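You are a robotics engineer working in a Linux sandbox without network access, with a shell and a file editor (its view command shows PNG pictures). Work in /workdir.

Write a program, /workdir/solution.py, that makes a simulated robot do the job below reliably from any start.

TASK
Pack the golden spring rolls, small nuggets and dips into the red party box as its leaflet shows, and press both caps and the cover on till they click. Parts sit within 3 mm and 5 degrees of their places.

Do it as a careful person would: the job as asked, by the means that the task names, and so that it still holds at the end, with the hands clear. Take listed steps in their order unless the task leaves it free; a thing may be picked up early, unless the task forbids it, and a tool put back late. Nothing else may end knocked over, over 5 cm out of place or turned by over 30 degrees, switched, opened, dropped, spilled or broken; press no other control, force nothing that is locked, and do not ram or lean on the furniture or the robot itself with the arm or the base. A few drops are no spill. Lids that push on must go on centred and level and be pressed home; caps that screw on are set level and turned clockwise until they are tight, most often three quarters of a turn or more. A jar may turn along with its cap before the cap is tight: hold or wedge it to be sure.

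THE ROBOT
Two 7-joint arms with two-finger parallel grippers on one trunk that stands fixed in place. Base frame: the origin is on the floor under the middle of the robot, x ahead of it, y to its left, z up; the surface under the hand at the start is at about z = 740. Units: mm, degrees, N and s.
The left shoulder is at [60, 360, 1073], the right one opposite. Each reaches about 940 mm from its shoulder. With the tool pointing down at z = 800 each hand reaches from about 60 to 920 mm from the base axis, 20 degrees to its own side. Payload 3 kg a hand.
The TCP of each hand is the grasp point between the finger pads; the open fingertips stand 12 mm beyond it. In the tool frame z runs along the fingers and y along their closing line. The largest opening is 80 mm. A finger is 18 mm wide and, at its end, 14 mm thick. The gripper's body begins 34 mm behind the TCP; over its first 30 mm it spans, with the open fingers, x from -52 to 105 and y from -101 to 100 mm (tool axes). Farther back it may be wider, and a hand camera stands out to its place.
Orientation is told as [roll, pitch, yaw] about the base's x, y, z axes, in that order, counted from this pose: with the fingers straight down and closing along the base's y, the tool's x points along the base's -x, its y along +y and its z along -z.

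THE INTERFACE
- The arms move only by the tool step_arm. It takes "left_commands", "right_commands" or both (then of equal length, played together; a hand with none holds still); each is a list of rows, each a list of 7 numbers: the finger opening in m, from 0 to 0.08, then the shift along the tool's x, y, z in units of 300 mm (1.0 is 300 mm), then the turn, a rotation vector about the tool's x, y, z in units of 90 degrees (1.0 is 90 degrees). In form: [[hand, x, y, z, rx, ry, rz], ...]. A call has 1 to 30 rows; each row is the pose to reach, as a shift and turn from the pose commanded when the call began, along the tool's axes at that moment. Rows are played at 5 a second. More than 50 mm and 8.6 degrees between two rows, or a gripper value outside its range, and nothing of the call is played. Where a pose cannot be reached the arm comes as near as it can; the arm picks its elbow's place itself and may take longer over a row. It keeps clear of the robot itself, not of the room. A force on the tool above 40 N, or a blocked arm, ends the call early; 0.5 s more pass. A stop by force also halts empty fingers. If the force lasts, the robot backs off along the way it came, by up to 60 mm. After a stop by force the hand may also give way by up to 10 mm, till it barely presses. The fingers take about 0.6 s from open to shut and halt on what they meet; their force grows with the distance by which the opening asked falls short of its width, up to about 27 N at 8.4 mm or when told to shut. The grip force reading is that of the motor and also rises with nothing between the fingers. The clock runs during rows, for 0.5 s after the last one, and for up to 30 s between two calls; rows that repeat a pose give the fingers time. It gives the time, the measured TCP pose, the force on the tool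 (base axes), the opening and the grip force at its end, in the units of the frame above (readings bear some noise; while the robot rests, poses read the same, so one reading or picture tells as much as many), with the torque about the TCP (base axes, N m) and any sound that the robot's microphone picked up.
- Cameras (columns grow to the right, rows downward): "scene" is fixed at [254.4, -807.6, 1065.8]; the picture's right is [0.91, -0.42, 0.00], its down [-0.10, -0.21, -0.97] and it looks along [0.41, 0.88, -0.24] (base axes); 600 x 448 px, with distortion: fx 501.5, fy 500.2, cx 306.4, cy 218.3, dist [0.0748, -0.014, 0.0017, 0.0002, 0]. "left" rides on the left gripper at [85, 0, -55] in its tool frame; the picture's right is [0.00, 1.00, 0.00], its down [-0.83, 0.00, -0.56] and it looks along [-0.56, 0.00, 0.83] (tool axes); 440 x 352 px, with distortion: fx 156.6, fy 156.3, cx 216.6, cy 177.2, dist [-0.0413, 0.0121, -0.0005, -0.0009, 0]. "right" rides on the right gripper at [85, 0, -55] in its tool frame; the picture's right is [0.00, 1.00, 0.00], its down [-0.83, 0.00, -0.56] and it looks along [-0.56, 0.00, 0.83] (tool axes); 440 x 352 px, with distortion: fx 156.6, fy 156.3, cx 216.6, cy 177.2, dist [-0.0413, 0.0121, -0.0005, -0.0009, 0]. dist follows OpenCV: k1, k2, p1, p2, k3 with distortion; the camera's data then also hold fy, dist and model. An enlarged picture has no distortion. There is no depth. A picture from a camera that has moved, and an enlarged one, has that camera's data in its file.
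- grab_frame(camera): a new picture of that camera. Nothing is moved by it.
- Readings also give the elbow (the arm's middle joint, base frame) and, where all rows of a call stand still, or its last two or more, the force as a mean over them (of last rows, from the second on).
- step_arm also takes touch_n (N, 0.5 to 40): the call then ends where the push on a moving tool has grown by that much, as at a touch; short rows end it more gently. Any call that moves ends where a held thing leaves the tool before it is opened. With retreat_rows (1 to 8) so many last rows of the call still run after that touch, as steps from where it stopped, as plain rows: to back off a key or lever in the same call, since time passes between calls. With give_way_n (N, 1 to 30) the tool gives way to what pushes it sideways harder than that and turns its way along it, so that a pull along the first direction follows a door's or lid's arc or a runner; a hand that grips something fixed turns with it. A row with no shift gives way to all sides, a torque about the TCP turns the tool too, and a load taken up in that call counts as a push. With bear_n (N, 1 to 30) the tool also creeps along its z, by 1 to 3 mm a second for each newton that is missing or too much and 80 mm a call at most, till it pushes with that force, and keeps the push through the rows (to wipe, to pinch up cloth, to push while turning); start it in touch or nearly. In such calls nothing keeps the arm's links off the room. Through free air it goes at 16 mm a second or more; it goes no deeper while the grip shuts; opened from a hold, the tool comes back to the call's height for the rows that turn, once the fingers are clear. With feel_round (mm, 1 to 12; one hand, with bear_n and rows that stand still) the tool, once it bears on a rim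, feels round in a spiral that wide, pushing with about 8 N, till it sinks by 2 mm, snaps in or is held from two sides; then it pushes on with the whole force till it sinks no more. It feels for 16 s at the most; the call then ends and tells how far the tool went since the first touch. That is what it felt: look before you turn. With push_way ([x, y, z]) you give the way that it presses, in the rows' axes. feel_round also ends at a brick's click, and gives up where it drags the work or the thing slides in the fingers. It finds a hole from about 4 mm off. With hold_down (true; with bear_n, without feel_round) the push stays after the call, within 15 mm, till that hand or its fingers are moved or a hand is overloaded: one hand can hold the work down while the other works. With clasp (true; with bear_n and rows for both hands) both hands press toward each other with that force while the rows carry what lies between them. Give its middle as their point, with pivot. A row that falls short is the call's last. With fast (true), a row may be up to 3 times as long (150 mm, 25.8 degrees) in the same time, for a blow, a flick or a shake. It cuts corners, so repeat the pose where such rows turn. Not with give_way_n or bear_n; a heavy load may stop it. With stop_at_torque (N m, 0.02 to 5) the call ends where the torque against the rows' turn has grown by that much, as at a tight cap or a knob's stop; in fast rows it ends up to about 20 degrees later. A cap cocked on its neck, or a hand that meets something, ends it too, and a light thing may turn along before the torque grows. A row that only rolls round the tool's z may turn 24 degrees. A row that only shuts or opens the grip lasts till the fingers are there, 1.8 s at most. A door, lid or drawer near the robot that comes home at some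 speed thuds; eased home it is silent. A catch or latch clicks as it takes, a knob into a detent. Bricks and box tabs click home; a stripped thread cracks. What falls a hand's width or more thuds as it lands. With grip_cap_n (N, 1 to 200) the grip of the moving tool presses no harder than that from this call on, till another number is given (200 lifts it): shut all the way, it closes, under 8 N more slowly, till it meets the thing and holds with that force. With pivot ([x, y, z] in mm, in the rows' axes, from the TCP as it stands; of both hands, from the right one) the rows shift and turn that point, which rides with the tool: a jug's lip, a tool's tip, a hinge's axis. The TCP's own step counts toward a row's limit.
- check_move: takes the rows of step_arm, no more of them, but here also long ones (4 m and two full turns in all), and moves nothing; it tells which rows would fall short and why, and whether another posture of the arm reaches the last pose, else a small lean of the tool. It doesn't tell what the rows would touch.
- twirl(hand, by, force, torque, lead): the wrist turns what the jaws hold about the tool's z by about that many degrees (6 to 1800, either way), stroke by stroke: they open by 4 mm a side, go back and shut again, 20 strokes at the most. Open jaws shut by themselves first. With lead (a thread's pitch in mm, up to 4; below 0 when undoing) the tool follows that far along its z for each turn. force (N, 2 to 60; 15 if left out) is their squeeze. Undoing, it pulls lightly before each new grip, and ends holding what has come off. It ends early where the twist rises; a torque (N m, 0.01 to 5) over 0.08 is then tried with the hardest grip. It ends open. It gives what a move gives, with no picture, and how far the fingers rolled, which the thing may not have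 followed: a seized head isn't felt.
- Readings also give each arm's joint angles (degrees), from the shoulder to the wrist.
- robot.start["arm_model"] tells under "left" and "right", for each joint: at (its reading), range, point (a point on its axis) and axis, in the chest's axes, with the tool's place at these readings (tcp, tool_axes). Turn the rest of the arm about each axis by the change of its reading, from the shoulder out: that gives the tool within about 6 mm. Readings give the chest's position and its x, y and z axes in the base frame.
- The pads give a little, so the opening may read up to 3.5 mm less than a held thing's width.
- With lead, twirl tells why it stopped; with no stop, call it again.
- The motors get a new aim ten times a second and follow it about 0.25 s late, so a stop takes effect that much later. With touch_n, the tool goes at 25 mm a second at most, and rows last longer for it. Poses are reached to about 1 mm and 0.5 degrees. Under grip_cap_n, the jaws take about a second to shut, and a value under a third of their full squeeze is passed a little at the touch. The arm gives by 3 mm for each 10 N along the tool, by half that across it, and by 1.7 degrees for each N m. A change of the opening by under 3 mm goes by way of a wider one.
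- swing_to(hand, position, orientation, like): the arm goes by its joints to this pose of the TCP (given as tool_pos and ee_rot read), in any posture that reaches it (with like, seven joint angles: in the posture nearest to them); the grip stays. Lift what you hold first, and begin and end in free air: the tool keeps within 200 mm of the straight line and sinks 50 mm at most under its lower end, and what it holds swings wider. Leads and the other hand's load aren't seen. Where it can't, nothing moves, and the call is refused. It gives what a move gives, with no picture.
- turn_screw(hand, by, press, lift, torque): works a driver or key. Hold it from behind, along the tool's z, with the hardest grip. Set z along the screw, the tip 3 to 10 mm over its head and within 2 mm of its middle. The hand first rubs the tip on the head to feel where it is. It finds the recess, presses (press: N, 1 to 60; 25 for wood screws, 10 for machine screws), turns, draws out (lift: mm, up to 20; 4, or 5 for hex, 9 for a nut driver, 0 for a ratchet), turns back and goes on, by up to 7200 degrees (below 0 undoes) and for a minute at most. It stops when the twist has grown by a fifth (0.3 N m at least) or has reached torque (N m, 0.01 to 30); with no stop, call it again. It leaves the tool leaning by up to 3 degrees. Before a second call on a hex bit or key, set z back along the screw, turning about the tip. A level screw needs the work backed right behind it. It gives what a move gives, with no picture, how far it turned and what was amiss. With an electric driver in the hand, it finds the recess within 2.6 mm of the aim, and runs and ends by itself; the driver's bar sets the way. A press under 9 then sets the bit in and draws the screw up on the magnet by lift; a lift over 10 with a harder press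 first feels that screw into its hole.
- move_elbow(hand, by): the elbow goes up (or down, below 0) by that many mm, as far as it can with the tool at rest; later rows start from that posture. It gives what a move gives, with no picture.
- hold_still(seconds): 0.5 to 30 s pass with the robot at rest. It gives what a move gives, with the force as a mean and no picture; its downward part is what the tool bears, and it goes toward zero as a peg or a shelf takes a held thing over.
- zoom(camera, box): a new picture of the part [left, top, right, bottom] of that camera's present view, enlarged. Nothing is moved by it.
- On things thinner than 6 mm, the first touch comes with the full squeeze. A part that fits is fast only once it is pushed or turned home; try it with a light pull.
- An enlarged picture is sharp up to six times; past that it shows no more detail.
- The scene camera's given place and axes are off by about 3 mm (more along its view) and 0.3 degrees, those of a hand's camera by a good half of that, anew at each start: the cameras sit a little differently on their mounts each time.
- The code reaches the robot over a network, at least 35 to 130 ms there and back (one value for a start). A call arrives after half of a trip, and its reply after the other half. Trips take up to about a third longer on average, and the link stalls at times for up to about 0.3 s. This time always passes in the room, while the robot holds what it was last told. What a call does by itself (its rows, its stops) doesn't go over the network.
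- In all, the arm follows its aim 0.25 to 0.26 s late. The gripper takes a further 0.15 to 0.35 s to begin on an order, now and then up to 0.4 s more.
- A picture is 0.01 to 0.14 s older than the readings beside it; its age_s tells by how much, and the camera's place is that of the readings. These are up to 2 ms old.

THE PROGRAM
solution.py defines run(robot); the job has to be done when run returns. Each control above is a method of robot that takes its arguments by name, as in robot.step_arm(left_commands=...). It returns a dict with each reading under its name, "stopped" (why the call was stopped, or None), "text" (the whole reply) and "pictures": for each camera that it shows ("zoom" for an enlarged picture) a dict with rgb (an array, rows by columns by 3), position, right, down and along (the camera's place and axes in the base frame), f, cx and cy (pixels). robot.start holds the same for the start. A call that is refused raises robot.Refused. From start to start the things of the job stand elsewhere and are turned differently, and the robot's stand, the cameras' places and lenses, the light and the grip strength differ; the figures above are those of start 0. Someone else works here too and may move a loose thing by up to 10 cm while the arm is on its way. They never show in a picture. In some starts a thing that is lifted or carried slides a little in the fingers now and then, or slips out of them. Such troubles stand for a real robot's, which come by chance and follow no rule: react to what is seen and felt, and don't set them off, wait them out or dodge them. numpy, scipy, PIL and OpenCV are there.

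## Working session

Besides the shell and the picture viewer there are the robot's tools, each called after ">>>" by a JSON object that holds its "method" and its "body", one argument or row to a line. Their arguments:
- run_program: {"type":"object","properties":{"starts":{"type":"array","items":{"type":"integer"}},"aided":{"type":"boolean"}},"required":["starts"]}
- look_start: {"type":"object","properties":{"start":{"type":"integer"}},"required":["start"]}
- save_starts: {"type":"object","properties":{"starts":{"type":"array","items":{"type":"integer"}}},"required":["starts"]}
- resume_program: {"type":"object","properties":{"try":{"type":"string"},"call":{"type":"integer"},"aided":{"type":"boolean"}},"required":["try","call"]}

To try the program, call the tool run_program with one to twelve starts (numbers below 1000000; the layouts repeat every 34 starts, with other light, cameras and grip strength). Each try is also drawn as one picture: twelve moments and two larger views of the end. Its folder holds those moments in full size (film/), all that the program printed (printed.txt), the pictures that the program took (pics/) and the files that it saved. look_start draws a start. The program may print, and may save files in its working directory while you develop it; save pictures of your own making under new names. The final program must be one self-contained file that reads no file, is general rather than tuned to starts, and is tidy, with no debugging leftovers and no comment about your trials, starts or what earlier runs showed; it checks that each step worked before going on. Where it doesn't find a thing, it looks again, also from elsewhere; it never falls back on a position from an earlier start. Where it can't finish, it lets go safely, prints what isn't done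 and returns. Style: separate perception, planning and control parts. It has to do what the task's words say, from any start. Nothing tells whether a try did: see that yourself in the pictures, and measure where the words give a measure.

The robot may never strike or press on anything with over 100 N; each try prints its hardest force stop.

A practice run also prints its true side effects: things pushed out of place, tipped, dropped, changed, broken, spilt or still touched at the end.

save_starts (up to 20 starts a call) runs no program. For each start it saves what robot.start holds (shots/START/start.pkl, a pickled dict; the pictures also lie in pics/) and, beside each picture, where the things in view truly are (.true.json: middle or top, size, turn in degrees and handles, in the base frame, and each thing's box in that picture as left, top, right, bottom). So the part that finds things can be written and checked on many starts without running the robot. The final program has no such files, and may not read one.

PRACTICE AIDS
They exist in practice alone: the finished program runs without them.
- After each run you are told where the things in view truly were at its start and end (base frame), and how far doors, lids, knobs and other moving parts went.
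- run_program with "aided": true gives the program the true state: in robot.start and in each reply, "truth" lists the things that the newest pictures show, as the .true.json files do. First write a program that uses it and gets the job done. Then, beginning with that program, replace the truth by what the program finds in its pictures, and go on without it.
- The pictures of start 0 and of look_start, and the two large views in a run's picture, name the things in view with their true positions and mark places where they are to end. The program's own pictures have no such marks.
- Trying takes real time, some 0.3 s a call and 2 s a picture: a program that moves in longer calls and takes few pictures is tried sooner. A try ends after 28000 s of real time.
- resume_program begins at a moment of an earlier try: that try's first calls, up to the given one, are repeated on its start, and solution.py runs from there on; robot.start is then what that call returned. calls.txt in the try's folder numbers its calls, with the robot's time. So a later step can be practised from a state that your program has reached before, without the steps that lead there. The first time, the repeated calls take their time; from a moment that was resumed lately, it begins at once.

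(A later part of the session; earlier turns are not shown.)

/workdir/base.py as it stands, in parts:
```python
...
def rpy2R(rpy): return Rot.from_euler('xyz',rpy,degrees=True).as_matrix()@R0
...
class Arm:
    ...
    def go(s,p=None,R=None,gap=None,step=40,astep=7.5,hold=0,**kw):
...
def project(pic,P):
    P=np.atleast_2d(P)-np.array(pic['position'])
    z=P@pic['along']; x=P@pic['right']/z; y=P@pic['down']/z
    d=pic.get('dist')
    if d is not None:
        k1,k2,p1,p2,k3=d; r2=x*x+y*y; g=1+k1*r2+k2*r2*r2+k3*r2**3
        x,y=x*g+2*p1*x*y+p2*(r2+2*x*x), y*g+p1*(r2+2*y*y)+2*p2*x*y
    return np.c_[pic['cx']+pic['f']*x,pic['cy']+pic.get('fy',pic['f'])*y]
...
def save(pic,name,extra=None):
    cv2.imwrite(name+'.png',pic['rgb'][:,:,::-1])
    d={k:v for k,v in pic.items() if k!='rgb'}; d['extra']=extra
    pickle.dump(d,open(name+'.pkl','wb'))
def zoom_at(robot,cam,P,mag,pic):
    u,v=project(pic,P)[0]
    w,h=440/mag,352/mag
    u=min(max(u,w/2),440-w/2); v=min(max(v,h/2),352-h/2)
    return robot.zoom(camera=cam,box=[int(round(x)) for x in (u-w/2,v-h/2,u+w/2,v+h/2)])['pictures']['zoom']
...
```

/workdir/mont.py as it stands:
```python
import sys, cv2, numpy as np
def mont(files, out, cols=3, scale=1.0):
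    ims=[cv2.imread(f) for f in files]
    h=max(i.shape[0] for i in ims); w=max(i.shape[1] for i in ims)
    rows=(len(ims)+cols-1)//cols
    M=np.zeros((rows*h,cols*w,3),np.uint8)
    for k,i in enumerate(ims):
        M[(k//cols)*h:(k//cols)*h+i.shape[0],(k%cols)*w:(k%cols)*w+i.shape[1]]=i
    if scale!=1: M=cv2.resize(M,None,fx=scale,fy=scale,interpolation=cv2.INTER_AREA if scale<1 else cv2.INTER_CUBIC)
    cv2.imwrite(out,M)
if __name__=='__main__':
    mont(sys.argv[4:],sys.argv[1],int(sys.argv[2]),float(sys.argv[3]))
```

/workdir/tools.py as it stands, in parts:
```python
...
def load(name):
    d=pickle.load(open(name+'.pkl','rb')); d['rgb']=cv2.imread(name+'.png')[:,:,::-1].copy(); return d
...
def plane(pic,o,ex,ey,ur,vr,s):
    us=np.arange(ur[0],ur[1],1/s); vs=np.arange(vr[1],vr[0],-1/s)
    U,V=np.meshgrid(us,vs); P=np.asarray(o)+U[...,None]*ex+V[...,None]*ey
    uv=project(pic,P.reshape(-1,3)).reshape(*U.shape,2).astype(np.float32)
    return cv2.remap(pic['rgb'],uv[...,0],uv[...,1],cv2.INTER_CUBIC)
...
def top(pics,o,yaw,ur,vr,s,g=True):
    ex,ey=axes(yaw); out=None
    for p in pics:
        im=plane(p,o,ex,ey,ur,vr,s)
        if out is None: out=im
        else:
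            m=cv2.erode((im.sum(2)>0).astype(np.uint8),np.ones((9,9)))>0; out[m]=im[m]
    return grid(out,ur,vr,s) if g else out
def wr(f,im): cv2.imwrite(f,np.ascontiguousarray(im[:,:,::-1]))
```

View /workdir/viz/a.png

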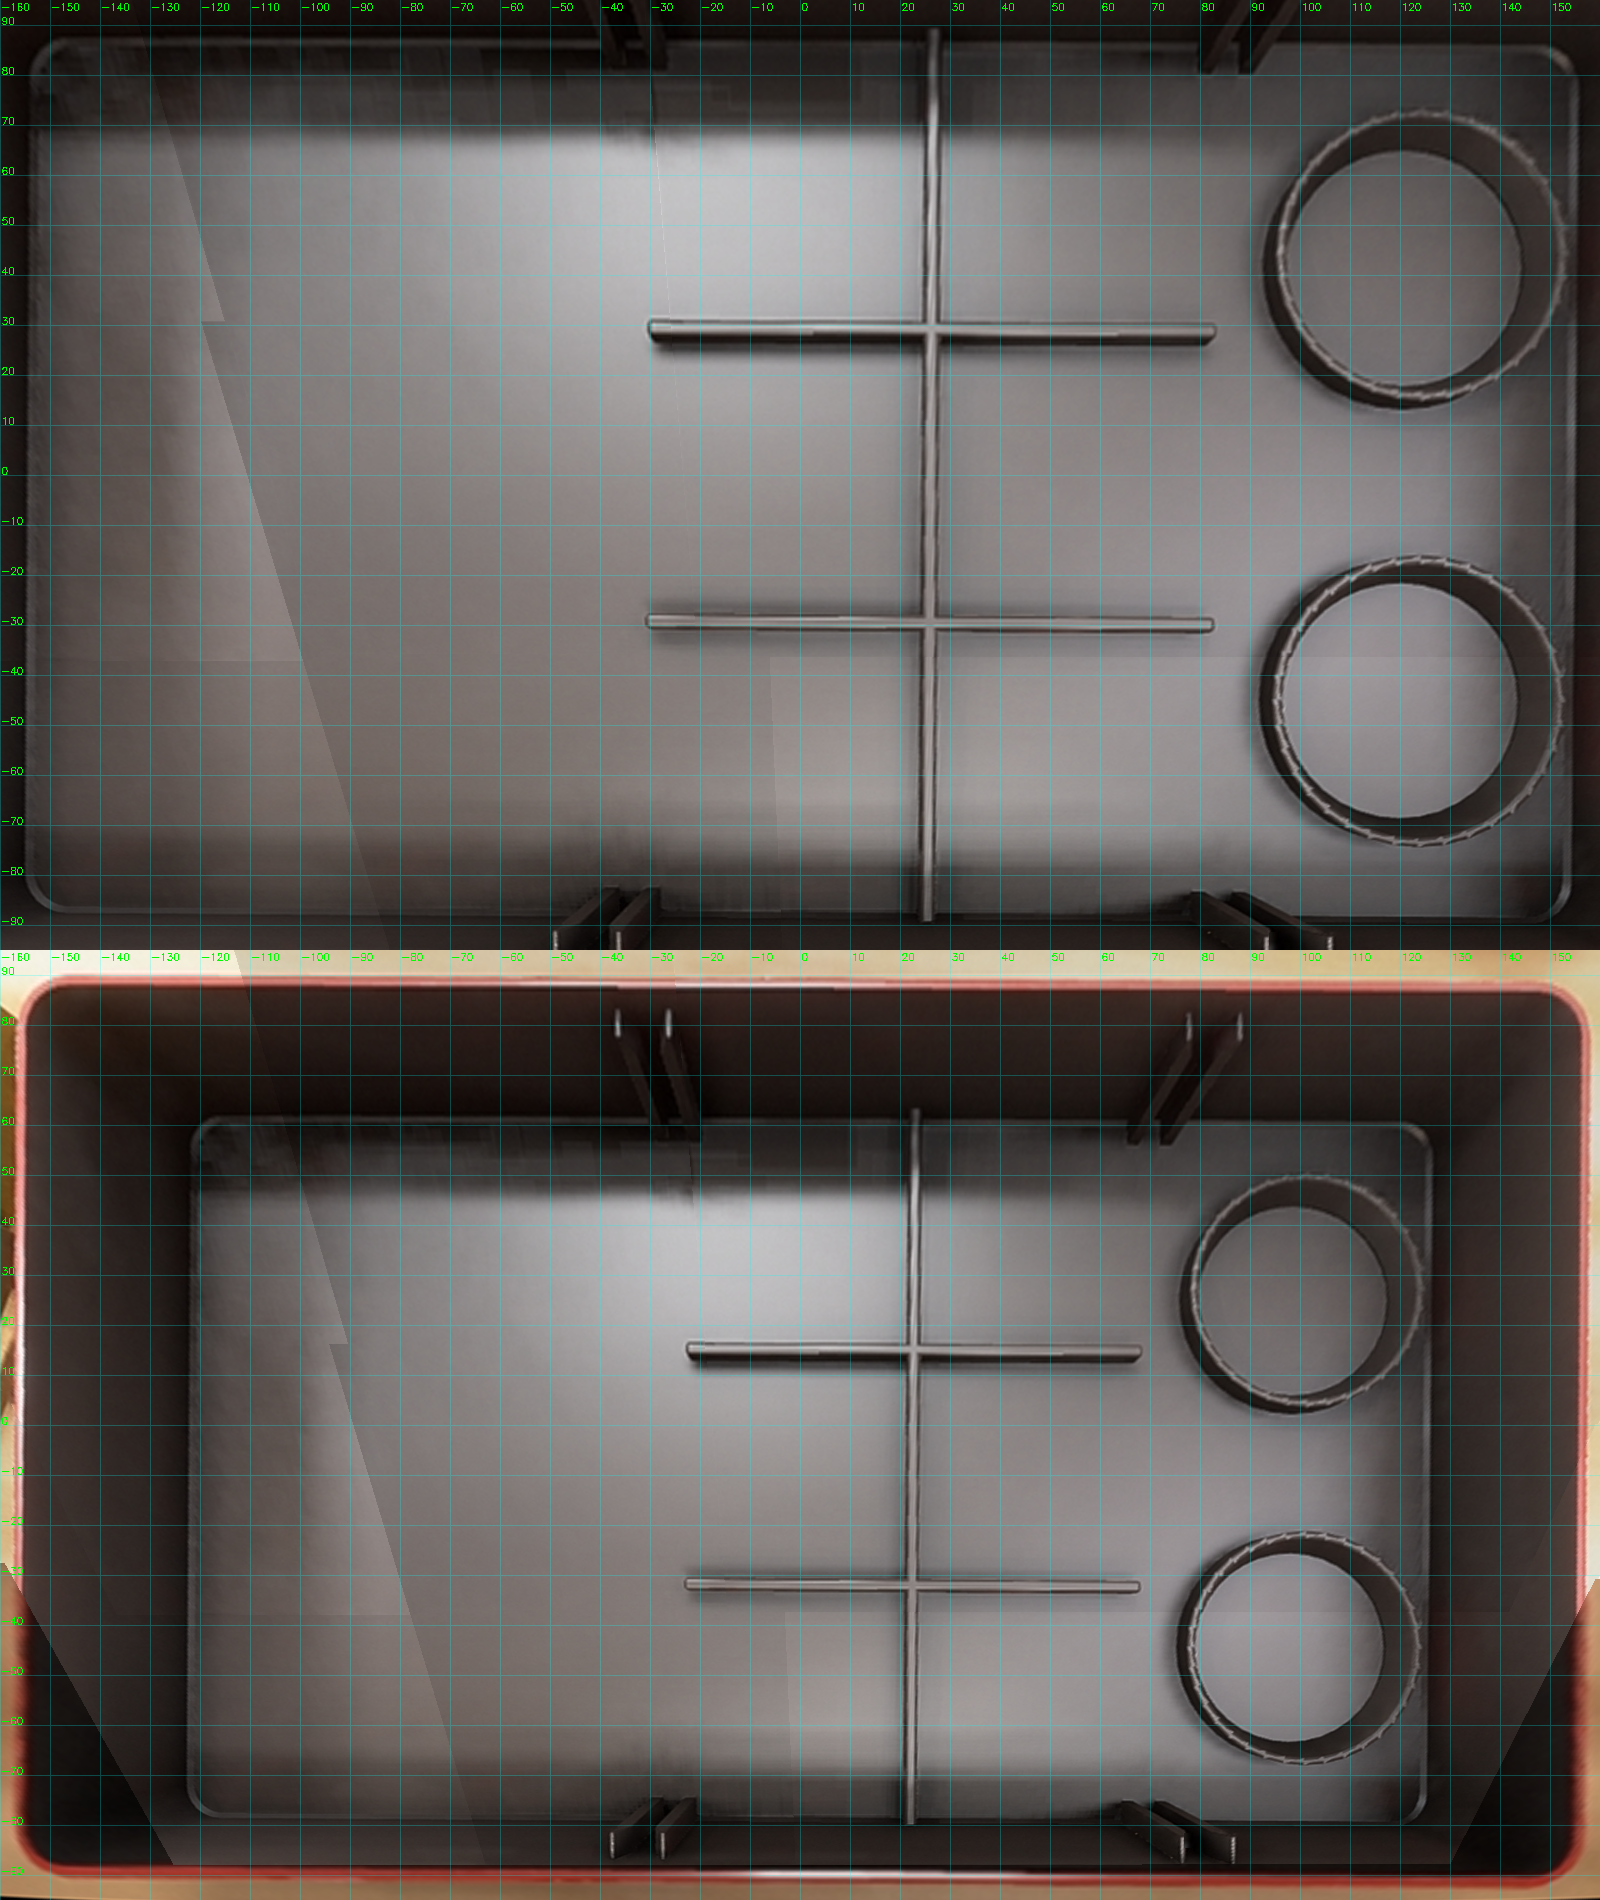

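View /workdir/runs/004_start0/film.png

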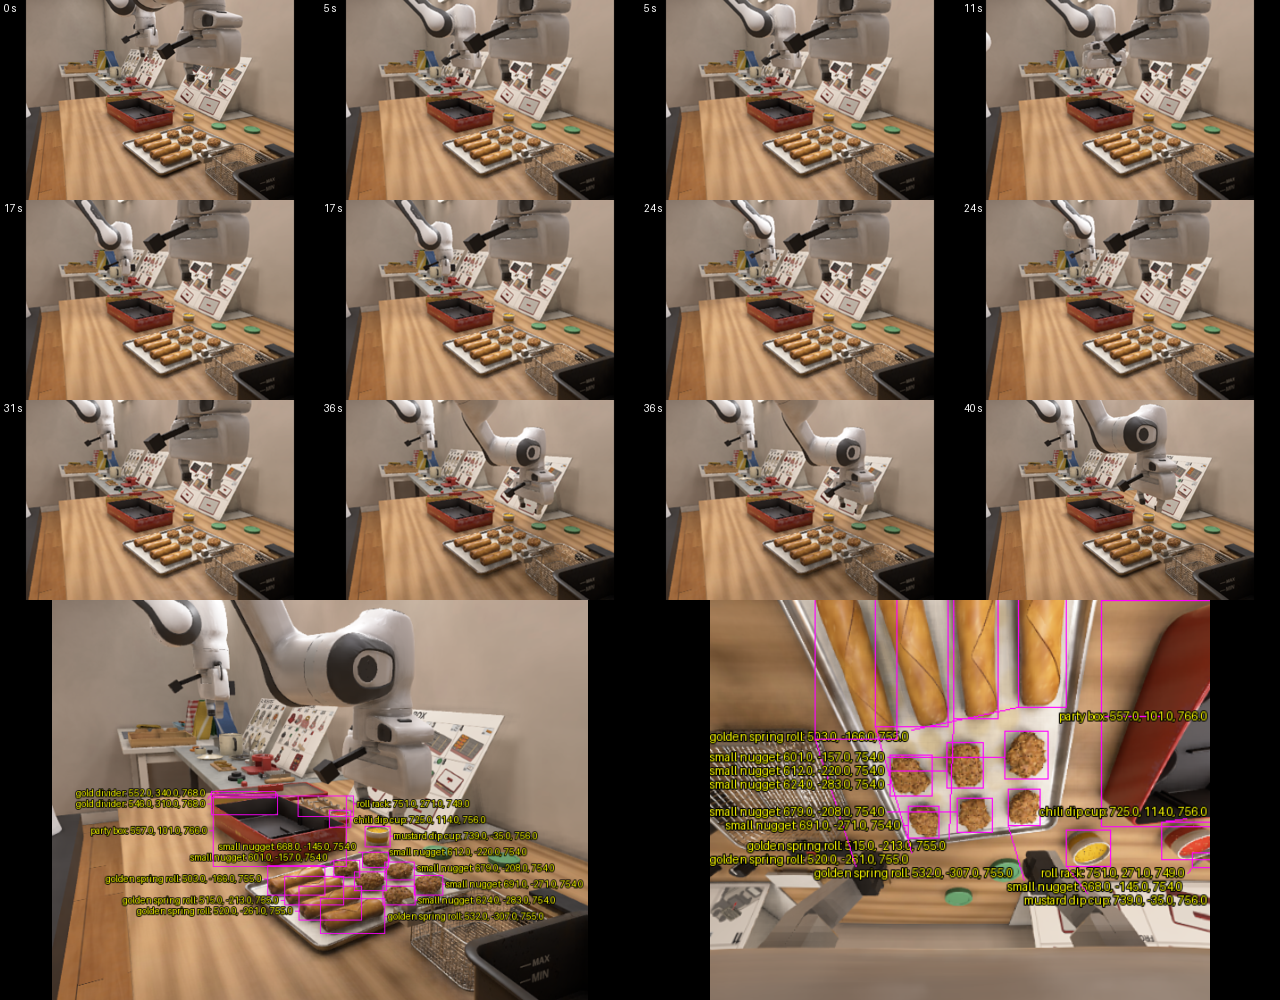

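```bash
cd /workdir; python3 - <<'EOF'
from tools import *
np.set_printoptions(precision=2,suppress=True,linewidth=200)
for s in range(20):
    st=pickle.load(open(f'shots/{s}/start.pkl','rb'))
    out=[]
    for side in ('left','right'):
        p=st['pictures'][side]; R=rpy2R(st[side+'_ee_rot']); t=np.array(st[side+'_tool_pos'])
        C=R.T@np.c_[p['right'],p['down'],p['along']]
        a=np.radians(34.2); C0=np.array([[0,1,0],[-np.cos(a),0,-np.sin(a)],[-np.sin(a),0,np.cos(a)]]).T
        out.append((R.T@(p['position']-t),Rot.from_matrix(C0.T@C).as_rotvec(degrees=True)))
    p=st['pictures']['left'];q=st['pictures']['right']
    print(s,*out[0],*out[1],p['f'],p['fy'],p['cx'],p['cy'],q['f'],q['cx'],p['dist'][:2])
EOF
python3 - <<'EOF'
import json,glob,numpy as np
for s in range(20):
    T={}
    for f in glob.glob(f'/workdir/shots/{s}/pics/*.true.json'):
        for t in json.load(open(f))['things']: T[(t['name'],tuple(t['centre']))]=t
    o=[]
    for n in ['party box','gold divider','roll rack','chili dip cup','mustard dip cup','golden spring roll','small nugget']:
        l=[t for k,t in T.items() if k[0]==n]
        o.append('%s%d (%d,%d,%d)%d'%(n.split()[0][:3],len(l),*np.mean([t['centre'] for t in l],0),l[0]['yaw']))
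    print(s,' '.join(o),set(k[0] for k in T)-{'party box','gold divider','roll rack','chili dip cup','mustard dip cup','golden spring roll','small nugget'}, set(tuple(t['size']) for t in T.values()).__len__())
EOF
```

```text
0 [ 84.8  -1.  -56.1] [ 0.01 -0.03 -0.14] [ 84.2  -0.7 -55.3] [ 0.03 -0.04 -0.14] 156.6 156.3 216.6 177.2 156.6 216.6 [-0.04  0.01]
1 [ 84.6   1.5 -56.4] [0.13 0.02 0.01] [ 85.3   1.7 -55.6] [ 0.12  0.03 -0.03] 156.6 156.3 216.6 177.2 156.6 216.6 [-0.04  0.01]
2 [ 86.2   -0.15 -56.1 ] [-0.01  0.03  0.01] [ 86.6  -0.9 -55.5] [-0.02  0.1  -0.08] 156.6 156.3 216.6 177.2 156.6 216.6 [-0.04  0.01]
3 [ 86.5   0.2 -56.4] [0.02 0.   0.03] [ 86.8  -0.2 -55.4] [0.01 0.01 0.02] 156.6 156.3 216.6 177.2 156.6 216.6 [-0.04  0.01]
4 [ 86.1   0.1 -56.3] [ 0.08  0.   -0.04] [ 86.6  -0.8 -55.5] [ 0.06  0.01 -0.03] 156.6 156.3 216.6 177.2 156.6 216.6 [-0.04  0.01]
5 [ 84.8   1.4 -56.1] [0.02 0.04 0.04] [ 85.6   1.5 -55.6] [0.03 0.02 0.04] 156.6 156.3 216.6 177.2 156.6 216.6 [-0.04  0.01]
6 [ 86.2  -0.2 -55.8] [ 0.    0.03 -0.03] [ 86.1  -1.2 -55.9] [ 0.    0.06 -0.02] 156.6 156.3 216.6 177.2 156.6 216.6 [-0.04  0.01]
7 [ 85.5   0.8 -56.2] [-0.02  0.02  0.06] [ 86.1   0.6 -55.6] [-0.02  0.04  0.06] 156.6 156.3 216.6 177.2 156.6 216.6 [-0.04  0.01]
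8 [ 85.2  -1.5 -56.3] [-0.12  0.02 -0.06] [ 84.   -1.5 -55.4] [-0.12  0.01 -0.07] 156.6 156.3 216.6 177.2 156.6 216.6 [-0.04  0.01]
9 [ 83.9   0.6 -56.7] [-0.03 -0.07  0.02] [ 84.4   1.6 -55.5] [-0.03 -0.08  0.02] 156.6 156.3 216.6 177.2 156.6 216.6 [-0.04  0.01]
10 [ 86.2  -0.4 -56.1] [-0.    0.   -0.03] [ 86.4  -0.9 -55.3] [ 0.01  0.01 -0.04] 156.6 156.3 216.6 177.2 156.6 216.6 [-0.04  0.01]
11 [ 84.8   1.3 -55.9] [-0.09  0.03  0.02] [ 85.9   1.3 -55.3] [-0.09  0.02  0.02] 156.6 156.3 216.6 177.2 156.6 216.6 [-0.04  0.01]
12 [ 85.5   1.2 -56. ] [-0.05  0.02 -0.  ] [ 86.3   1.1 -55.2] [-0.04  0.02  0.01] 156.6 156.3 216.6 177.2 156.6 216.6 [-0.04  0.01]
13 [ 84.   -0.6 -56. ] [0.03 0.04 0.02] [ 83.6   0.3 -55.4] [0.03 0.04 0.03] 156.6 156.3 216.6 177.2 156.6 216.6 [-0.04  0.01]
14 [ 86.4   0.2 -56.2] [-0.08  0.   -0.09] [ 86.9  -0.5 -55.3] [-0.1   0.01 -0.08] 156.6 156.3 216.6 177.2 156.6 216.6 [-0.04  0.01]
15 [ 85.    1.3 -56.1] [ 0.1  -0.01  0.01] [ 85.8    1.65 -55.4 ] [ 0.09 -0.06  0.08] 156.6 156.3 216.6 177.2 156.6 216.6 [-0.04  0.01]
16 [ 83.5    0.65 -56.7 ] [-0.01  0.02  0.07] [ 84.1   1.9 -55.7] [-0.02  0.07 -0.03] 156.6 156.3 216.6 177.2 156.6 216.6 [-0.04  0.01]
17 [ 86.8   0.7 -56.3] [ 0.08 -0.   -0.04] [ 86.9  -0.2 -55.6] [ 0.06 -0.01 -0.04] 156.6 156.3 216.6 177.2 156.6 216.6 [-0.04  0.01]
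18 [ 86.4  -0.1 -56.6] [-0.02  0.01  0.02] [ 86.7  -0.9 -55.7] [-0.02  0.02  0.03] 156.6 156.3 216.6 177.2 156.6 216.6 [-0.04  0.01]
19 [ 84.2  -1.1 -55.8] [-0.04 -0.07 -0.03] [ 83.7  -0.3 -55.2] [-0.05 -0.07 -0.02] 156.6 156.3 216.6 177.2 156.6 216.6 [-0.04  0.01]
0 par1 (557,101,766)-81 gol2 (549,325,768)-102 rol1 (751,271,749)3 chi1 (725,114,756)-82 mus1 (739,-35,756)-117 gol4 (517,-236,755)13 sma6 (645,-214,754)18 set() 6
1 par1 (608,131,766)-89 gol2 (618,328,768)-90 rol1 (775,178,749)-1 chi1 (764,43,756)-89 mus1 (755,-30,756)-90 gol4 (577,-184,755)2 sma6 (708,-186,754)7 set() 6
2 par1 (562,119,766)-88 gol2 (574,327,768)-99 rol1 (770,205,749)-1 chi1 (706,57,756)-111 mus1 (804,17,756)-100 gol4 (595,-212,755)10 sma6 (724,-195,754)15 set() 6
3 par1 (579,99,766)-90 gol2 (557,318,768)-94 rol1 (761,190,749)0 chi1 (736,61,756)-97 mus1 (752,-32,756)-76 gol4 (547,-194,755)-1 sma6 (677,-203,754)4 set() 6
4 par1 (618,98,766)-89 gol2 (709,326,768)-91 rol1 (780,190,749)0 chi1 (801,58,756)-75 mus1 (766,-32,756)-92 gol4 (569,-194,755)3 sma6 (699,-194,754)8 set() 6
5 par1 (574,125,766)-94 gol2 (692,327,768)-91 rol1 (764,203,749)0 chi1 (743,71,756)-90 mus1 (777,-91,756)-121 gol4 (503,-174,755)-2 sma6 (633,-185,754)3 set() 6
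6 par1 (579,115,766)-92 gol2 (652,330,768)-95 rol1 (761,183,749)-4 chi1 (759,56,756)-79 mus1 (766,-31,756)-93 gol4 (476,-183,755)-12 sma6 (602,-215,754)-7 set() 6
7 par1 (568,115,766)-74 gol2 (618,328,768)-90 rol1 (770,186,749)-2 chi1 (750,54,756)-79 mus1 (742,-34,756)-91 gol4 (603,-203,755)7 sma6 (733,-195,754)12 set() 6
8 par1 (604,123,766)-89 gol2 (640,322,768)-90 rol1 (774,206,749)2 chi1 (785,53,756)-104 mus1 (737,-20,756)-92 gol4 (574,-200,755)6 sma6 (705,-192,754)11 set() 6
9 par1 (586,119,766)-88 gol2 (589,327,768)-79 rol1 (771,205,749)-6 chi1 (755,76,756)-75 mus1 (764,-66,756)-76 gol4 (506,-215,755)2 sma6 (637,-216,754)7 set() 6
10 par1 (555,116,766)-84 gol2 (602,322,768)-91 rol1 (771,222,749)-5 chi1 (789,67,756)-98 mus1 (712,10,756)-107 gol4 (553,-197,755)2 sma6 (684,-200,754)7 set() 6
11 par1 (553,116,766)-91 gol2 (574,326,768)-91 rol1 (728,182,749)-9 chi1 (779,50,756)-77 mus1 (699,37,756)-67 gol4 (574,-194,755)5 sma6 (705,-189,754)10 set() 6
12 par1 (584,113,766)-82 gol2 (598,325,768)-88 rol1 (769,197,749)-4 chi1 (756,41,756)-81 mus1 (784,-51,756)-108 gol4 (526,-219,755)0 sma6 (657,-225,754)5 set() 6
13 par1 (596,112,766)-94 gol2 (545,342,768)-94 rol1 (773,188,749)-5 chi1 (748,43,756)-86 mus1 (773,-30,756)-81 gol4 (561,-212,755)8 sma6 (691,-201,754)13 set() 6
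14 par1 (568,89,766)-83 gol2 (633,335,768)-85 rol1 (779,181,749)2 chi1 (800,48,756)-65 mus1 (742,-42,756)-65 gol4 (542,-230,755)0 sma6 (673,-236,754)5 set() 6
15 par1 (570,22,766)-90 gol2 (695,220,768)-89 rol1 (780,90,749)0 chi1 (740,-40,756)-94 mus1 (789,-129,756)-94 gol4 (590,-305,755)5 sma6 (720,-300,754)10 set() 6
16 par1 (573,96,766)-86 gol2 (597,320,768)-89 rol1 (771,215,749)10 chi1 (786,44,756)-116 mus1 (778,-34,756)-97 gol4 (579,-216,755)7 sma6 (709,-207,754)12 set() 6
17 par1 (573,99,766)-105 gol2 (586,314,768)-91 rol1 (769,203,749)-1 chi1 (772,70,756)-87 mus1 (786,-6,756)-66 gol4 (530,-211,755)3 sma6 (660,-210,754)8 set() 6
18 par1 (560,87,766)-88 gol2 (718,336,768)-88 rol1 (749,187,749)-14 chi1 (761,42,756)-103 mus1 (785,-35,756)-86 gol4 (545,-211,755)-8 sma6 (673,-236,754)-3 set() 6
19 par1 (560,107,766)-93 gol2 (644,319,768)-88 rol1 (740,187,749)5 chi1 (785,51,756)-77 mus1 (739,-30,756)-67 gol4 (607,-206,755)0 sma6 (737,-212,754)5 set() 6
```

```bash
cd /workdir; cat base.py > solution.py; cat >> solution.py <<'EOF'
def run(robot):
    L=Arm(robot,'left'); Rr=Arm(robot,'right')
    Rr.go([500,-500,1000])
    def shots(arm,name,pts,mag):
        r=robot.hold_still(seconds=0.5)
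        ex={k:v for k,v in r.items() if k.startswith(arm.side) or k.startswith('chest')}; ex['cmd']=(arm.p,arm.R)
        g=robot.grab_frame(camera=arm.side); p=g['pictures'][arm.side]; save(p,name,ex)
        if name=='leaf': print(g.keys())
        for k,P in enumerate(pts): save(zoom_at(robot,arm.side,P,mag,p),name+'_%d'%k,ex)
        return p
    L.go([790,110,960],rpy2R([0,-35,0]))
    p=shots(L,'leaf',[],6)
    k=0
    for v in (175,225):
        for u in (135,190,245,300):
            save(robot.zoom(camera='left',box=[u-36,v-29,u+37,v+29])['pictures']['zoom'],'lz%d'%k); k+=1
    L.go([600,100,1000],rpy2R([0,0,0]))
    tgt=np.array([640,-190,750.])
    views=[(0,0,0,880),(0,0,60,900),(0,0,-60,900),(0,0,-120,880),(0,0,-170,900),(0,25,-90,930),(0,25,0,930),(20,10,-30,900),(-20,10,-30,980),(0,0,0,830)]
    for i,(r_,p_,y_,z) in enumerate(views):
        R=rpy2R([r_,p_,y_]); c,s=np.cos(np.radians(y_)),np.sin(np.radians(y_))
        off=np.array([c,s,0])*(20+p_*0.5)
        L.go([tgt[0]+off[0],tgt[1]+off[1],z],R)
        shots(L,'L%d'%i,[tgt],2.5)
    L.go([600,100,1000],rpy2R([0,0,0])); L.go([500,400,1000])
    for i,(r_,p_,y_,z) in enumerate(views):
        y_=-y_
        R=rpy2R([r_,p_,y_]); c,s=np.cos(np.radians(y_)),np.sin(np.radians(y_))
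        off=np.array([c,s,0])*(20+p_*0.5)
        Rr.go([tgt[0]+off[0],tgt[1]+off[1],z],R)
        shots(Rr,'R%d'%i,[tgt],2.5)
EOF
```

```text
(no output)
```

>>> {"method": "run_program", "body": {
  "starts": [0]
}}

```text
start 0: the program ran to its end; ended at 72 s after 95 calls; force stops 0; side effects: none; picture: runs/005_start0/film.png
truly, at the start (base frame, mm): party box middle [557.0, 101.0, 766.0], turned -81.0 degrees; gold divider middle [552.0, 340.0, 768.0], turned -102.0 degrees; gold divider middle [546.0, 310.0, 768.0], turned -102.0 degrees; roll rack middle [751.0, 271.0, 749.0], turned 3.0 degrees; golden spring roll middle [503.0, -166.0, 755.0], turned 13.0 degrees; golden spring roll middle [515.0, -213.0, 755.0], turned 8.0 degrees; golden spring roll middle [520.0, -261.0, 755.0], turned 12.0 degrees; golden spring roll middle [532.0, -307.0, 755.0], turned 7.0 degrees; small nugget middle [601.0, -157.0, 754.0], turned 18.0 degrees; small nugget middle [612.0, -220.0, 754.0], turned 0.0 degrees; small nugget middle [624.0, -283.0, 754.0], turned 14.0 degrees; small nugget middle [668.0, -145.0, 754.0], turned 4.0 degrees; small nugget middle [679.0, -208.0, 754.0], turned 22.0 degrees; small nugget middle [691.0, -271.0, 754.0], turned 7.0 degrees; chili dip cup middle [725.0, 114.0, 756.0], turned -82.0 degrees; mustard dip cup middle [739.0, -35.0, 756.0], turned -117.0 degrees
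truly, at the end (base frame, mm): party box middle [557.0, 101.0, 766.0], turned -81.0 degrees; gold divider middle [552.0, 340.0, 768.0], turned -102.0 degrees; gold divider middle [546.0, 310.0, 768.0], turned -102.0 degrees; roll rack middle [751.0, 271.0, 749.0], turned 3.0 degrees; golden spring roll middle [503.0, -166.0, 755.0], turned 13.0 degrees; golden spring roll middle [515.0, -213.0, 755.0], turned 8.0 degrees; golden spring roll middle [520.0, -261.0, 755.0], turned 12.0 degrees; golden spring roll middle [532.0, -307.0, 755.0], turned 7.0 degrees; small nugget middle [601.0, -157.0, 754.0], turned 18.0 degrees; small nugget middle [612.0, -220.0, 754.0], turned 0.0 degrees; small nugget middle [624.0, -283.0, 754.0], turned 14.0 degrees; small nugget middle [668.0, -145.0, 754.0], turned 4.0 degrees; small nugget middle [679.0, -208.0, 754.0], turned 22.0 degrees; small nugget middle [691.0, -271.0, 754.0], turned 7.0 degrees; mustard dip cup middle [739.0, -35.0, 756.0], turned -117.0 degrees; dip cup cap middle [812.0, -142.0, 745.0], turned -96.0 degrees
dict_keys(['stopped', 'text', 'taken', 'pictures'])
```

```bash
cd /workdir; cat runs/005_start0/printed.txt; python3 - <<'EOF'
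from tools import *
np.set_printoptions(precision=2,suppress=True,linewidth=200)
d='runs/005_start0/'
ims=[cv2.resize(cv2.rotate(cv2.imread(d+'lz%d.png'%k),cv2.ROTATE_180),(440,352)) for k in range(8)][::-1]
cv2.imwrite('viz/a.png',np.vstack([np.hstack(ims[:4]),np.hstack(ims[4:])]))
for side in ('left','right'):
  for i in range(10):
    p=load(d+'%s%d'%(side[0].upper(),i)); st=p['extra']
    R=rpy2R(st[side+'_ee_rot']); t=np.array(st[side+'_tool_pos'])
    C=R.T@np.c_[p['right'],p['down'],p['along']]
    a=np.radians(34.2); C0=np.array([[0,1,0],[-np.cos(a),0,-np.sin(a)],[-np.sin(a),0,np.cos(a)]]).T
    print(side,i,R.T@(p['position']-t),Rot.from_matrix(C0.T@C).as_rotvec(degrees=True),'cmd err',t-st['cmd'][0],Rot.from_matrix(R@st['cmd'][1].T).as_rotvec(degrees=True), st[side+'_ee_rot'],st[side+'_force'])
EOF
```

```text
dict_keys(['stopped', 'text', 'taken', 'pictures'])
left 0 [ 84.6  -0.9 -55.8] [-0.02 -0.06 -0.1 ] cmd err [-2.6  7.5  3.7] [-0.   0.  -0.2] [0.0, 0.0, -0.2] [0.6, 0.2, 0.8]
left 1 [ 85.66  -0.76 -55.95] [ 0.12  0.02 -0.09] cmd err [-2.4   7.88  2.8 ] [ 0.04 -0.14 -0.  ] [-0.1, -0.1, 60.0] [-0.1, 0.0, -0.1]
left 2 [ 84.29  -0.24 -55.8 ] [-0.05 -0.06 -0.05] cmd err [-3.5  14.22  3.5 ] [-0.06  0.08 15.  ] [-0.1, 0.0, -45.0] [0.5, -0.5, -0.2]
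left 3 [ 84.17   0.53 -55.85] [-0.09  0.06 -0.03] cmd err [-3.2   8.22  3.6 ] [ 0.02 -0.22 15.2 ] [0.2, 0.1, -104.8] [-0.4, 0.2, -0.3]
left 4 [ 85.14   1.21 -55.8 ] [-0.13  0.07 -0.01] cmd err [-6.5   5.77  3.7 ] [ 0.06 -0.19 15.  ] [0.0, 0.2, -155.0] [0.3, -1.0, 0.7]
left 5 [ 84.45   0.64 -56.05] [-0.1   0.05  0.02] cmd err [-18.8  28.3 -17.5] [-15.27   9.58 -38.9 ] [-3.8, 7.7, -130.3] [-0.1, -0.4, 0.1]
left 6 [ 84.53   0.81 -56.16] [-0.1   0.03 -0.02] cmd err [-52.3  -3.7 -17.7] [ -21.41   -5.   -127.49] [-3.8, 7.7, -129.8] [0.4, -0.6, 0.5]
left 7 [ 84.76   1.25 -55.47] [-0.03  0.11  0.02] cmd err [-51.65  19.4  -18.7 ] [ -21.82   -4.85 -127.56] [25.2, -7.2, -158.7] [-0.9, -0.5, -0.3]
left 8 [ 84.94   0.88 -56.02] [-0.14  0.07  0.03] cmd err [-37.15  30.9  -41.3 ] [ -22.14  -17.36 -127.01] [-4.8, -6.8, -158.6] [-0.9, -0.1, -0.4]
left 9 [ 84.21   0.85 -55.74] [-0.11  0.12  0.01] cmd err [-51.9 -39.7 -28.7] [ -22.18  -17.21 -127.19] [5.1, -22.0, -130.2] [0.2, 0.6, 0.1]
right 0 [ 83.9  -0.9 -55.6] [ 0.03 -0.02 -0.13] cmd err [ -61.9 -120.6   46.2] [0. 0. 0.] [0.0, 0.0, 0.0] [-0.6, 0.1, 0.2]
right 1 [ 84.18   0.16 -55.35] [-0.15 -0.08 -0.1 ] cmd err [ -61.7  -120.08   46.4 ] [ 0.09  0.05 -0.  ] [0.0, 0.1, -60.0] [-0.1, -1.0, -0.9]
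right 2 [ 83.82  -0.66 -55.55] [-0.   -0.09 -0.12] cmd err [ -62.7  -140.22   46.5 ] [ -0.05   0.1  -68.  ] [0.0, 0.1, -8.0] [-0.9, -0.5, -0.4]
right 3 [ 83.92  -0.67 -55.55] [ 0.   -0.09 -0.12] cmd err [ -42.7  -140.22   66.5 ] [  -0.1     0.07 -128.  ] [0.0, 0.1, -8.0] [-0.3, -0.5, -0.4]
right 4 [ 83.92  -0.67 -55.55] [ 0.   -0.09 -0.12] cmd err [ -33.   -126.37   46.5 ] [  -0.15    0.02 -178.  ] [0.0, 0.1, -8.0] [-1.1, 0.4, 0.5]
right 5 [ 84.2    0.73 -55.75] [-0.1   0.01 -0.06] cmd err [ -70.2 -184.7   46. ] [  -0.28    0.15 -177.82] [-0.2, 25.1, -87.9] [-0.6, -0.6, -1.0]
right 6 [ 85.62   1.12 -54.87] [-0.07  0.11  0.02] cmd err [-133.8 -123.5   46.1] [   0.11    0.42 -169.27] [-0.3, 25.1, -169.4] [-0.1, 0.6, -0.1]
right 7 [ 85.15   1.32 -54.76] [-0.04  0.11 -0.02] cmd err [-109.85 -146.5    46.4 ] [   0.16    0.29 -169.08] [19.9, 10.2, -139.1] [-0.5, -1.0, 0.6]
right 8 [ 85.22   0.84 -55.67] [-0.07  0.02 -0.01] cmd err [-109.95 -146.8    46.2 ] [   0.17   -0.24 -169.03] [-19.8, 10.0, -139.0] [-0.1, 0.0, -0.4]
right 9 [ 85.7    0.92 -55.38] [-0.09  0.13  0.07] cmd err [-107.7 -124.7   82.1] [   0.96    7.53 -161.47] [-5.1, 1.5, -161.7] [-0.6, -0.3, -0.1]
```

View /workdir/viz/a.png

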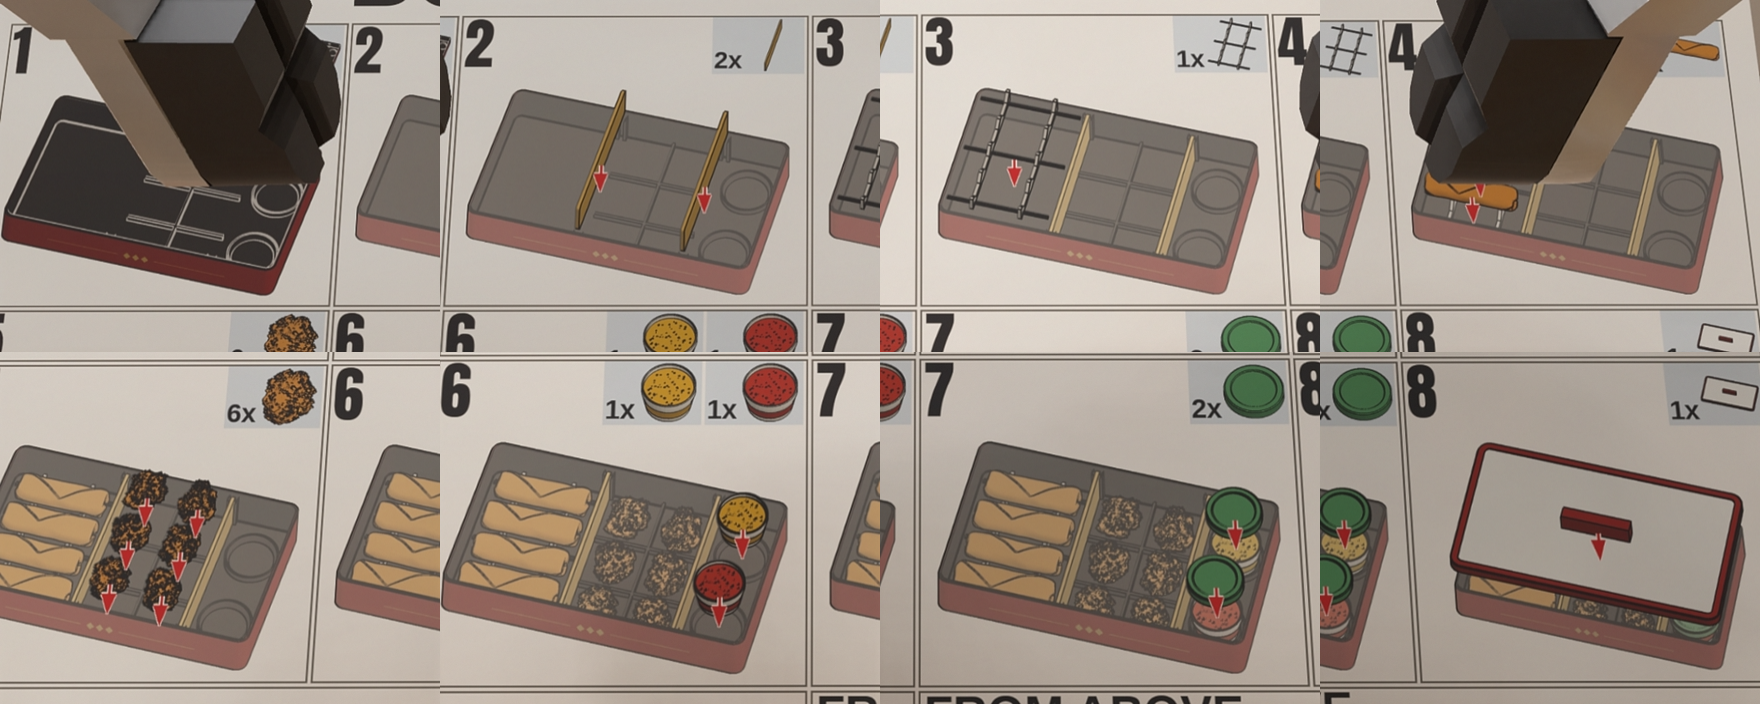

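```bash
cd /workdir; python3 mont.py viz/a.png 5 0.6 runs/005_start0/{L,R}{0,1,2,3,4,5,6,7,8,9}_0.png; cat > ba.py <<'EOF'
from tools import *
from scipy.optimize import least_squares
import itertools
np.set_printoptions(precision=3,suppress=True,linewidth=200)
def rays(pic,uv):
    K=np.array([[pic['f'],0,pic['cx']],[0,pic.get('fy',pic['f']),pic['cy']],[0,0,1]])
    d=pic.get('dist'); 
    n=cv2.undistortPointsIter(uv.reshape(-1,1,2).astype(np.float64),K,None if d is None else np.array(d,float),None,None,(3,30,1e-9)).reshape(-1,2)
    return n
def Cm(p): return np.c_[p['right'],p['down'],p['along']]
def matches(pics,z=750,s=2.5,region=(450,850,-350,50)):
    feats=[]; sift=cv2.SIFT_create(3000,contrastThreshold=0.02)
    for p in pics:
        im=plane(p,[0,0,z],np.array([1.,0,0]),np.array([0,1.,0]),region[:2],region[2:],s)
        m=cv2.erode((im.sum(2)>0).astype(np.uint8),np.ones((15,15)))
        k,de=sift.detectAndCompute(cv2.cvtColor(im,cv2.COLOR_RGB2GRAY),m)
        if de is None: feats.append(None); continue
        xy=np.array([q.pt for q in k]); P=np.c_[region[0]+xy[:,0]/s,region[3]-xy[:,1]/s,np.full(len(xy),z)]
        feats.append((P,project(p,P),de))
    out=[]
    for i,j in itertools.combinations(range(len(pics)),2):
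        if feats[i] is None or feats[j] is None or len(feats[j][2])<3: continue
        if np.linalg.norm(pics[i]['position']-pics[j]['position'])<20: continue
        mm=cv2.BFMatcher().knnMatch(feats[i][2],feats[j][2],k=2)
        g=[(a.queryIdx,a.trainIdx) for a,b in mm if a.distance<.7*b.distance and np.linalg.norm(feats[i][0][a.queryIdx]-feats[j][0][a.trainIdx])<25]
        if len(g)>8:
            g=np.array(g); out.append((i,j,feats[i][1][g[:,0]],feats[j][1][g[:,1]]))
    return out
if __name__=='__main__':
  d='runs/005_start0/'
  for S,side in (('L','left'),('R','right')):
    pics=[load(d+'%s%d_0'%(S,i)) for i in range(10)]
    M=matches(pics); print(side,[(i,j,len(a)) for i,j,a,b in M])
    M=[(i,j,rays(pics[i],a),rays(pics[j],b)) for i,j,a,b in M]
    def res(x,mode):
        x=np.r_[x,np.zeros(7-len(x))]
        out=[]; cams=[]
        for p in pics:
            if mode=='given': C=Cm(p); t=p['position']
            else:
                st=p['extra']; R=rpy2R(st[side+'_ee_rot']); a=np.radians(34.2); C0=np.array([[0,1,0],[-np.cos(a),0,-np.sin(a)],[-np.sin(a),0,np.cos(a)]]).T
                C=R@C0; t=np.array(st[side+'_tool_pos'])+R@[85,0,-55]
            cams.append((t+C@x[:3],C@Rot.from_rotvec(x[3:6],degrees=True).as_matrix()))
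        for i,j,a,b in M:
            da=np.c_[a/(1+x[6]/100),np.ones(len(a))]@cams[i][1].T; db=np.c_[b/(1+x[6]/100),np.ones(len(b))]@cams[j][1].T
            n=np.cross(da,db); n/=np.linalg.norm(n,axis=1)[:,None]
            out.append(n@(cams[i][0]-cams[j][0]))
        return np.concatenate(out)
    for mode in ('given','tool'):
        print(mode,'raw',np.median(abs(res(np.zeros(6),mode))))
        for n in (3,6,7):
            r=least_squares(res,np.zeros(n),args=(mode,),loss='cauchy',f_scale=.3)
            print(mode,r.x,np.median(abs(r.fun)),np.sqrt(np.diag(np.linalg.inv(r.jac.T@r.jac)))*.2)
EOF
python3 ba.py
```

```text
left [(0, 1, 134), (0, 2, 210), (0, 3, 52), (0, 4, 35), (0, 5, 53), (0, 6, 49), (0, 7, 33), (0, 8, 36), (1, 2, 43), (1, 3, 19), (1, 4, 45), (1, 5, 40), (1, 6, 37), (1, 7, 23), (1, 8, 31), (2, 3, 162), (2, 4, 75), (2, 5, 97), (2, 6, 102), (2, 7, 61), (2, 8, 64), (3, 4, 180), (3, 5, 242), (3, 6, 234), (3, 7, 294), (3, 8, 175), (4, 5, 342), (4, 6, 359), (4, 7, 309), (4, 8, 566), (5, 7, 208), (5, 8, 300), (6, 7, 226), (6, 8, 315), (7, 8, 308)]
given raw 0.5971584576971233
given [-1.332 -1.14   5.697] 0.11955622925095624 [0.005 0.014 0.051]
given [-1.764 -0.829  5.96   0.091  0.103  0.064] 0.10486081718252782 [0.036 0.043 0.052 0.009 0.01  0.007]
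given [-1.684 -0.798  6.318  0.091  0.073  0.089 -0.253] 0.10331968376142543 [0.039 0.044 0.089 0.009 0.011 0.009 0.051]
tool raw 0.6013528674803139
tool [-1.138 -0.918  6.203] 0.14378186838785817 [0.005 0.015 0.051]
tool [-1.349 -0.513  6.41   0.076 -0.006  0.226] 0.11340002237506647 [0.037 0.046 0.051 0.01  0.01  0.007]
tool [-1.395 -0.537  6.191  0.076  0.012  0.211  0.151] 0.11299835986296247 [0.04  0.046 0.091 0.01  0.012 0.009 0.052]
right [(0, 1, 53), (0, 2, 272), (0, 3, 259), (0, 4, 283), (0, 5, 26), (0, 6, 30), (0, 7, 13), (0, 8, 17), (0, 9, 10), (1, 2, 51), (1, 3, 55), (1, 4, 50), (1, 5, 39), (1, 6, 29), (1, 7, 32), (1, 8, 19), (1, 9, 15), (2, 5, 36), (2, 6, 25), (2, 7, 12), (3, 5, 31), (3, 6, 35), (3, 7, 14), (3, 8, 9), (3, 9, 10), (4, 5, 26), (4, 6, 29), (4, 7, 14), (4, 9, 9), (5, 6, 117), (5, 7, 27), (5, 8, 38), (5, 9, 23), (6, 7, 30), (6, 8, 60), (6, 9, 27), (7, 8, 33), (7, 9, 20), (8, 9, 26)]
given raw 0.6914490360243012
given [ 1.338 -0.121  1.857] 0.17695612885923956 [0.008 0.029 0.144]
given [0.503 1.489 2.445 0.336 0.141 0.176] 0.1372984329971695 [0.081 0.089 0.144 0.018 0.015 0.015]
given [ 0.534  1.272  2.807  0.288  0.134  0.167 -0.302] 0.1336613822157509 [0.082 0.101 0.161 0.021 0.015 0.015 0.065]
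tool raw 0.7460179333829848
tool [ 1.409 -0.351  1.182] 0.18605716601477662 [0.01  0.03  0.132]
tool [ 0.673  0.127  1.575  0.07   0.183 -0.107] 0.1516187942454636 [0.082 0.094 0.136 0.018 0.015 0.018]
tool [ 0.626  0.3    1.28   0.109  0.192 -0.091  0.271] 0.15140020425385942 [0.083 0.105 0.156 0.021 0.015 0.018 0.07 ]
```

View /workdir/viz/a.png

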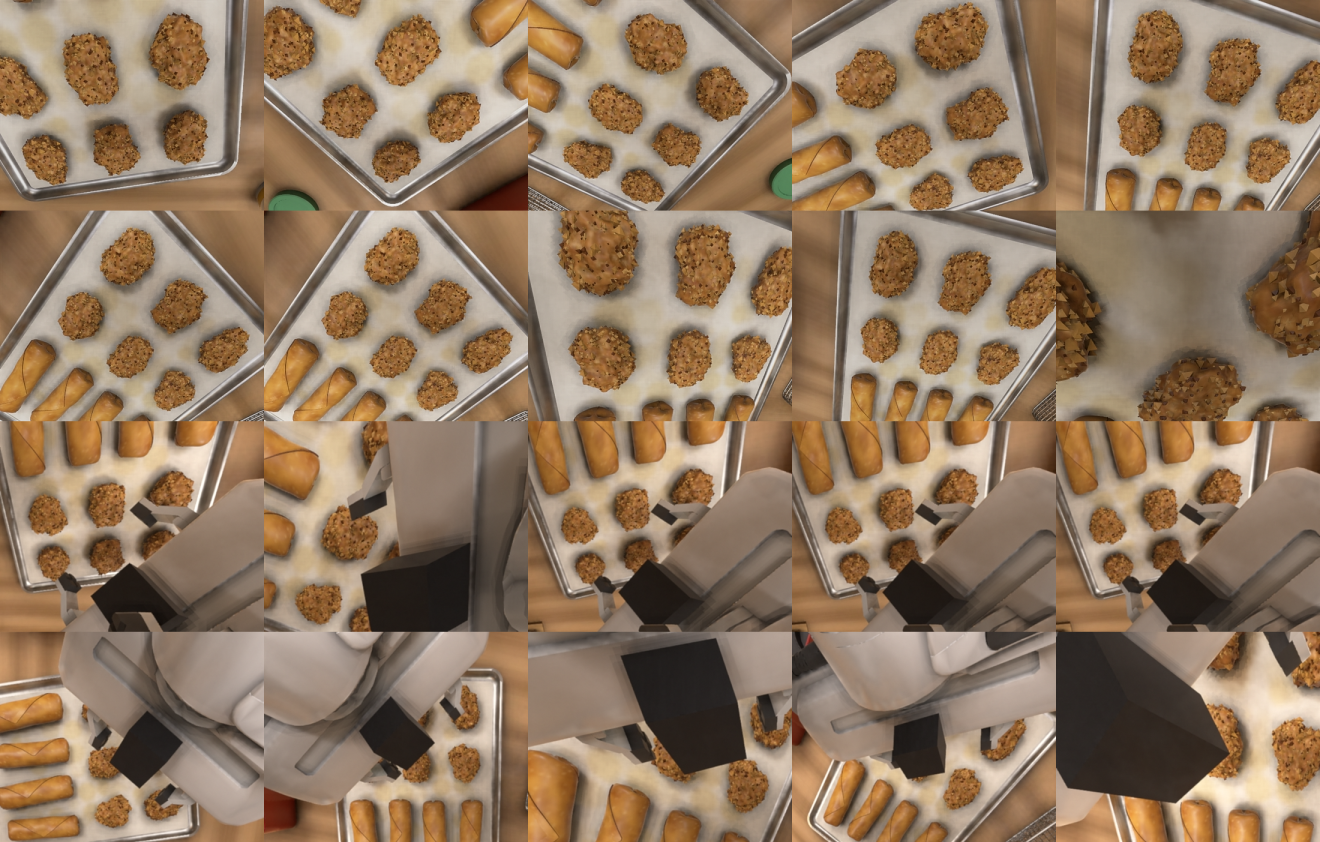

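```bash
cd /workdir; cat >> tools.py <<'EOF'
def fix(p,x):
    p=dict(p); C=np.c_[p['right'],p['down'],p['along']]
    p['position']=p['position']+C@np.array(x[:3]); C=C@Rot.from_rotvec(x[3:6],degrees=True).as_matrix()
    p['right'],p['down'],p['along']=C.T; return p
X0L=[-1.764,-0.829,5.96,0.091,0.103,0.064]; X0R=[0.503,1.489,2.445,0.336,0.141,0.176]
EOF
python3 - <<'EOF'
from tools import *
d='runs/004_start0/'
pics=[fix(load(d+n),X0L) for n in ['box']+['box_%d'%k for k in range(6)]]
pb=[fix(load(d+n),X0L) for n in ['boxb']+['boxb_%d'%k for k in range(3)]]
o=[557,101]
a=top(pics,o+[743],-81.25,(-45,160),(-95,95),4.2)
b=top(pics,o+[792],-81.25,(-45,160),(-95,95),4.2)
c=top(pb,o+[743],-81.25,(-45,160),(-95,95),4.2)
e=top(pb,o+[792],-81.25,(-45,160),(-95,95),4.2)
wr('viz/a.png',np.vstack([np.hstack([a,b]),np.hstack([c,e])]))
EOF
```

```text
(no output)
```

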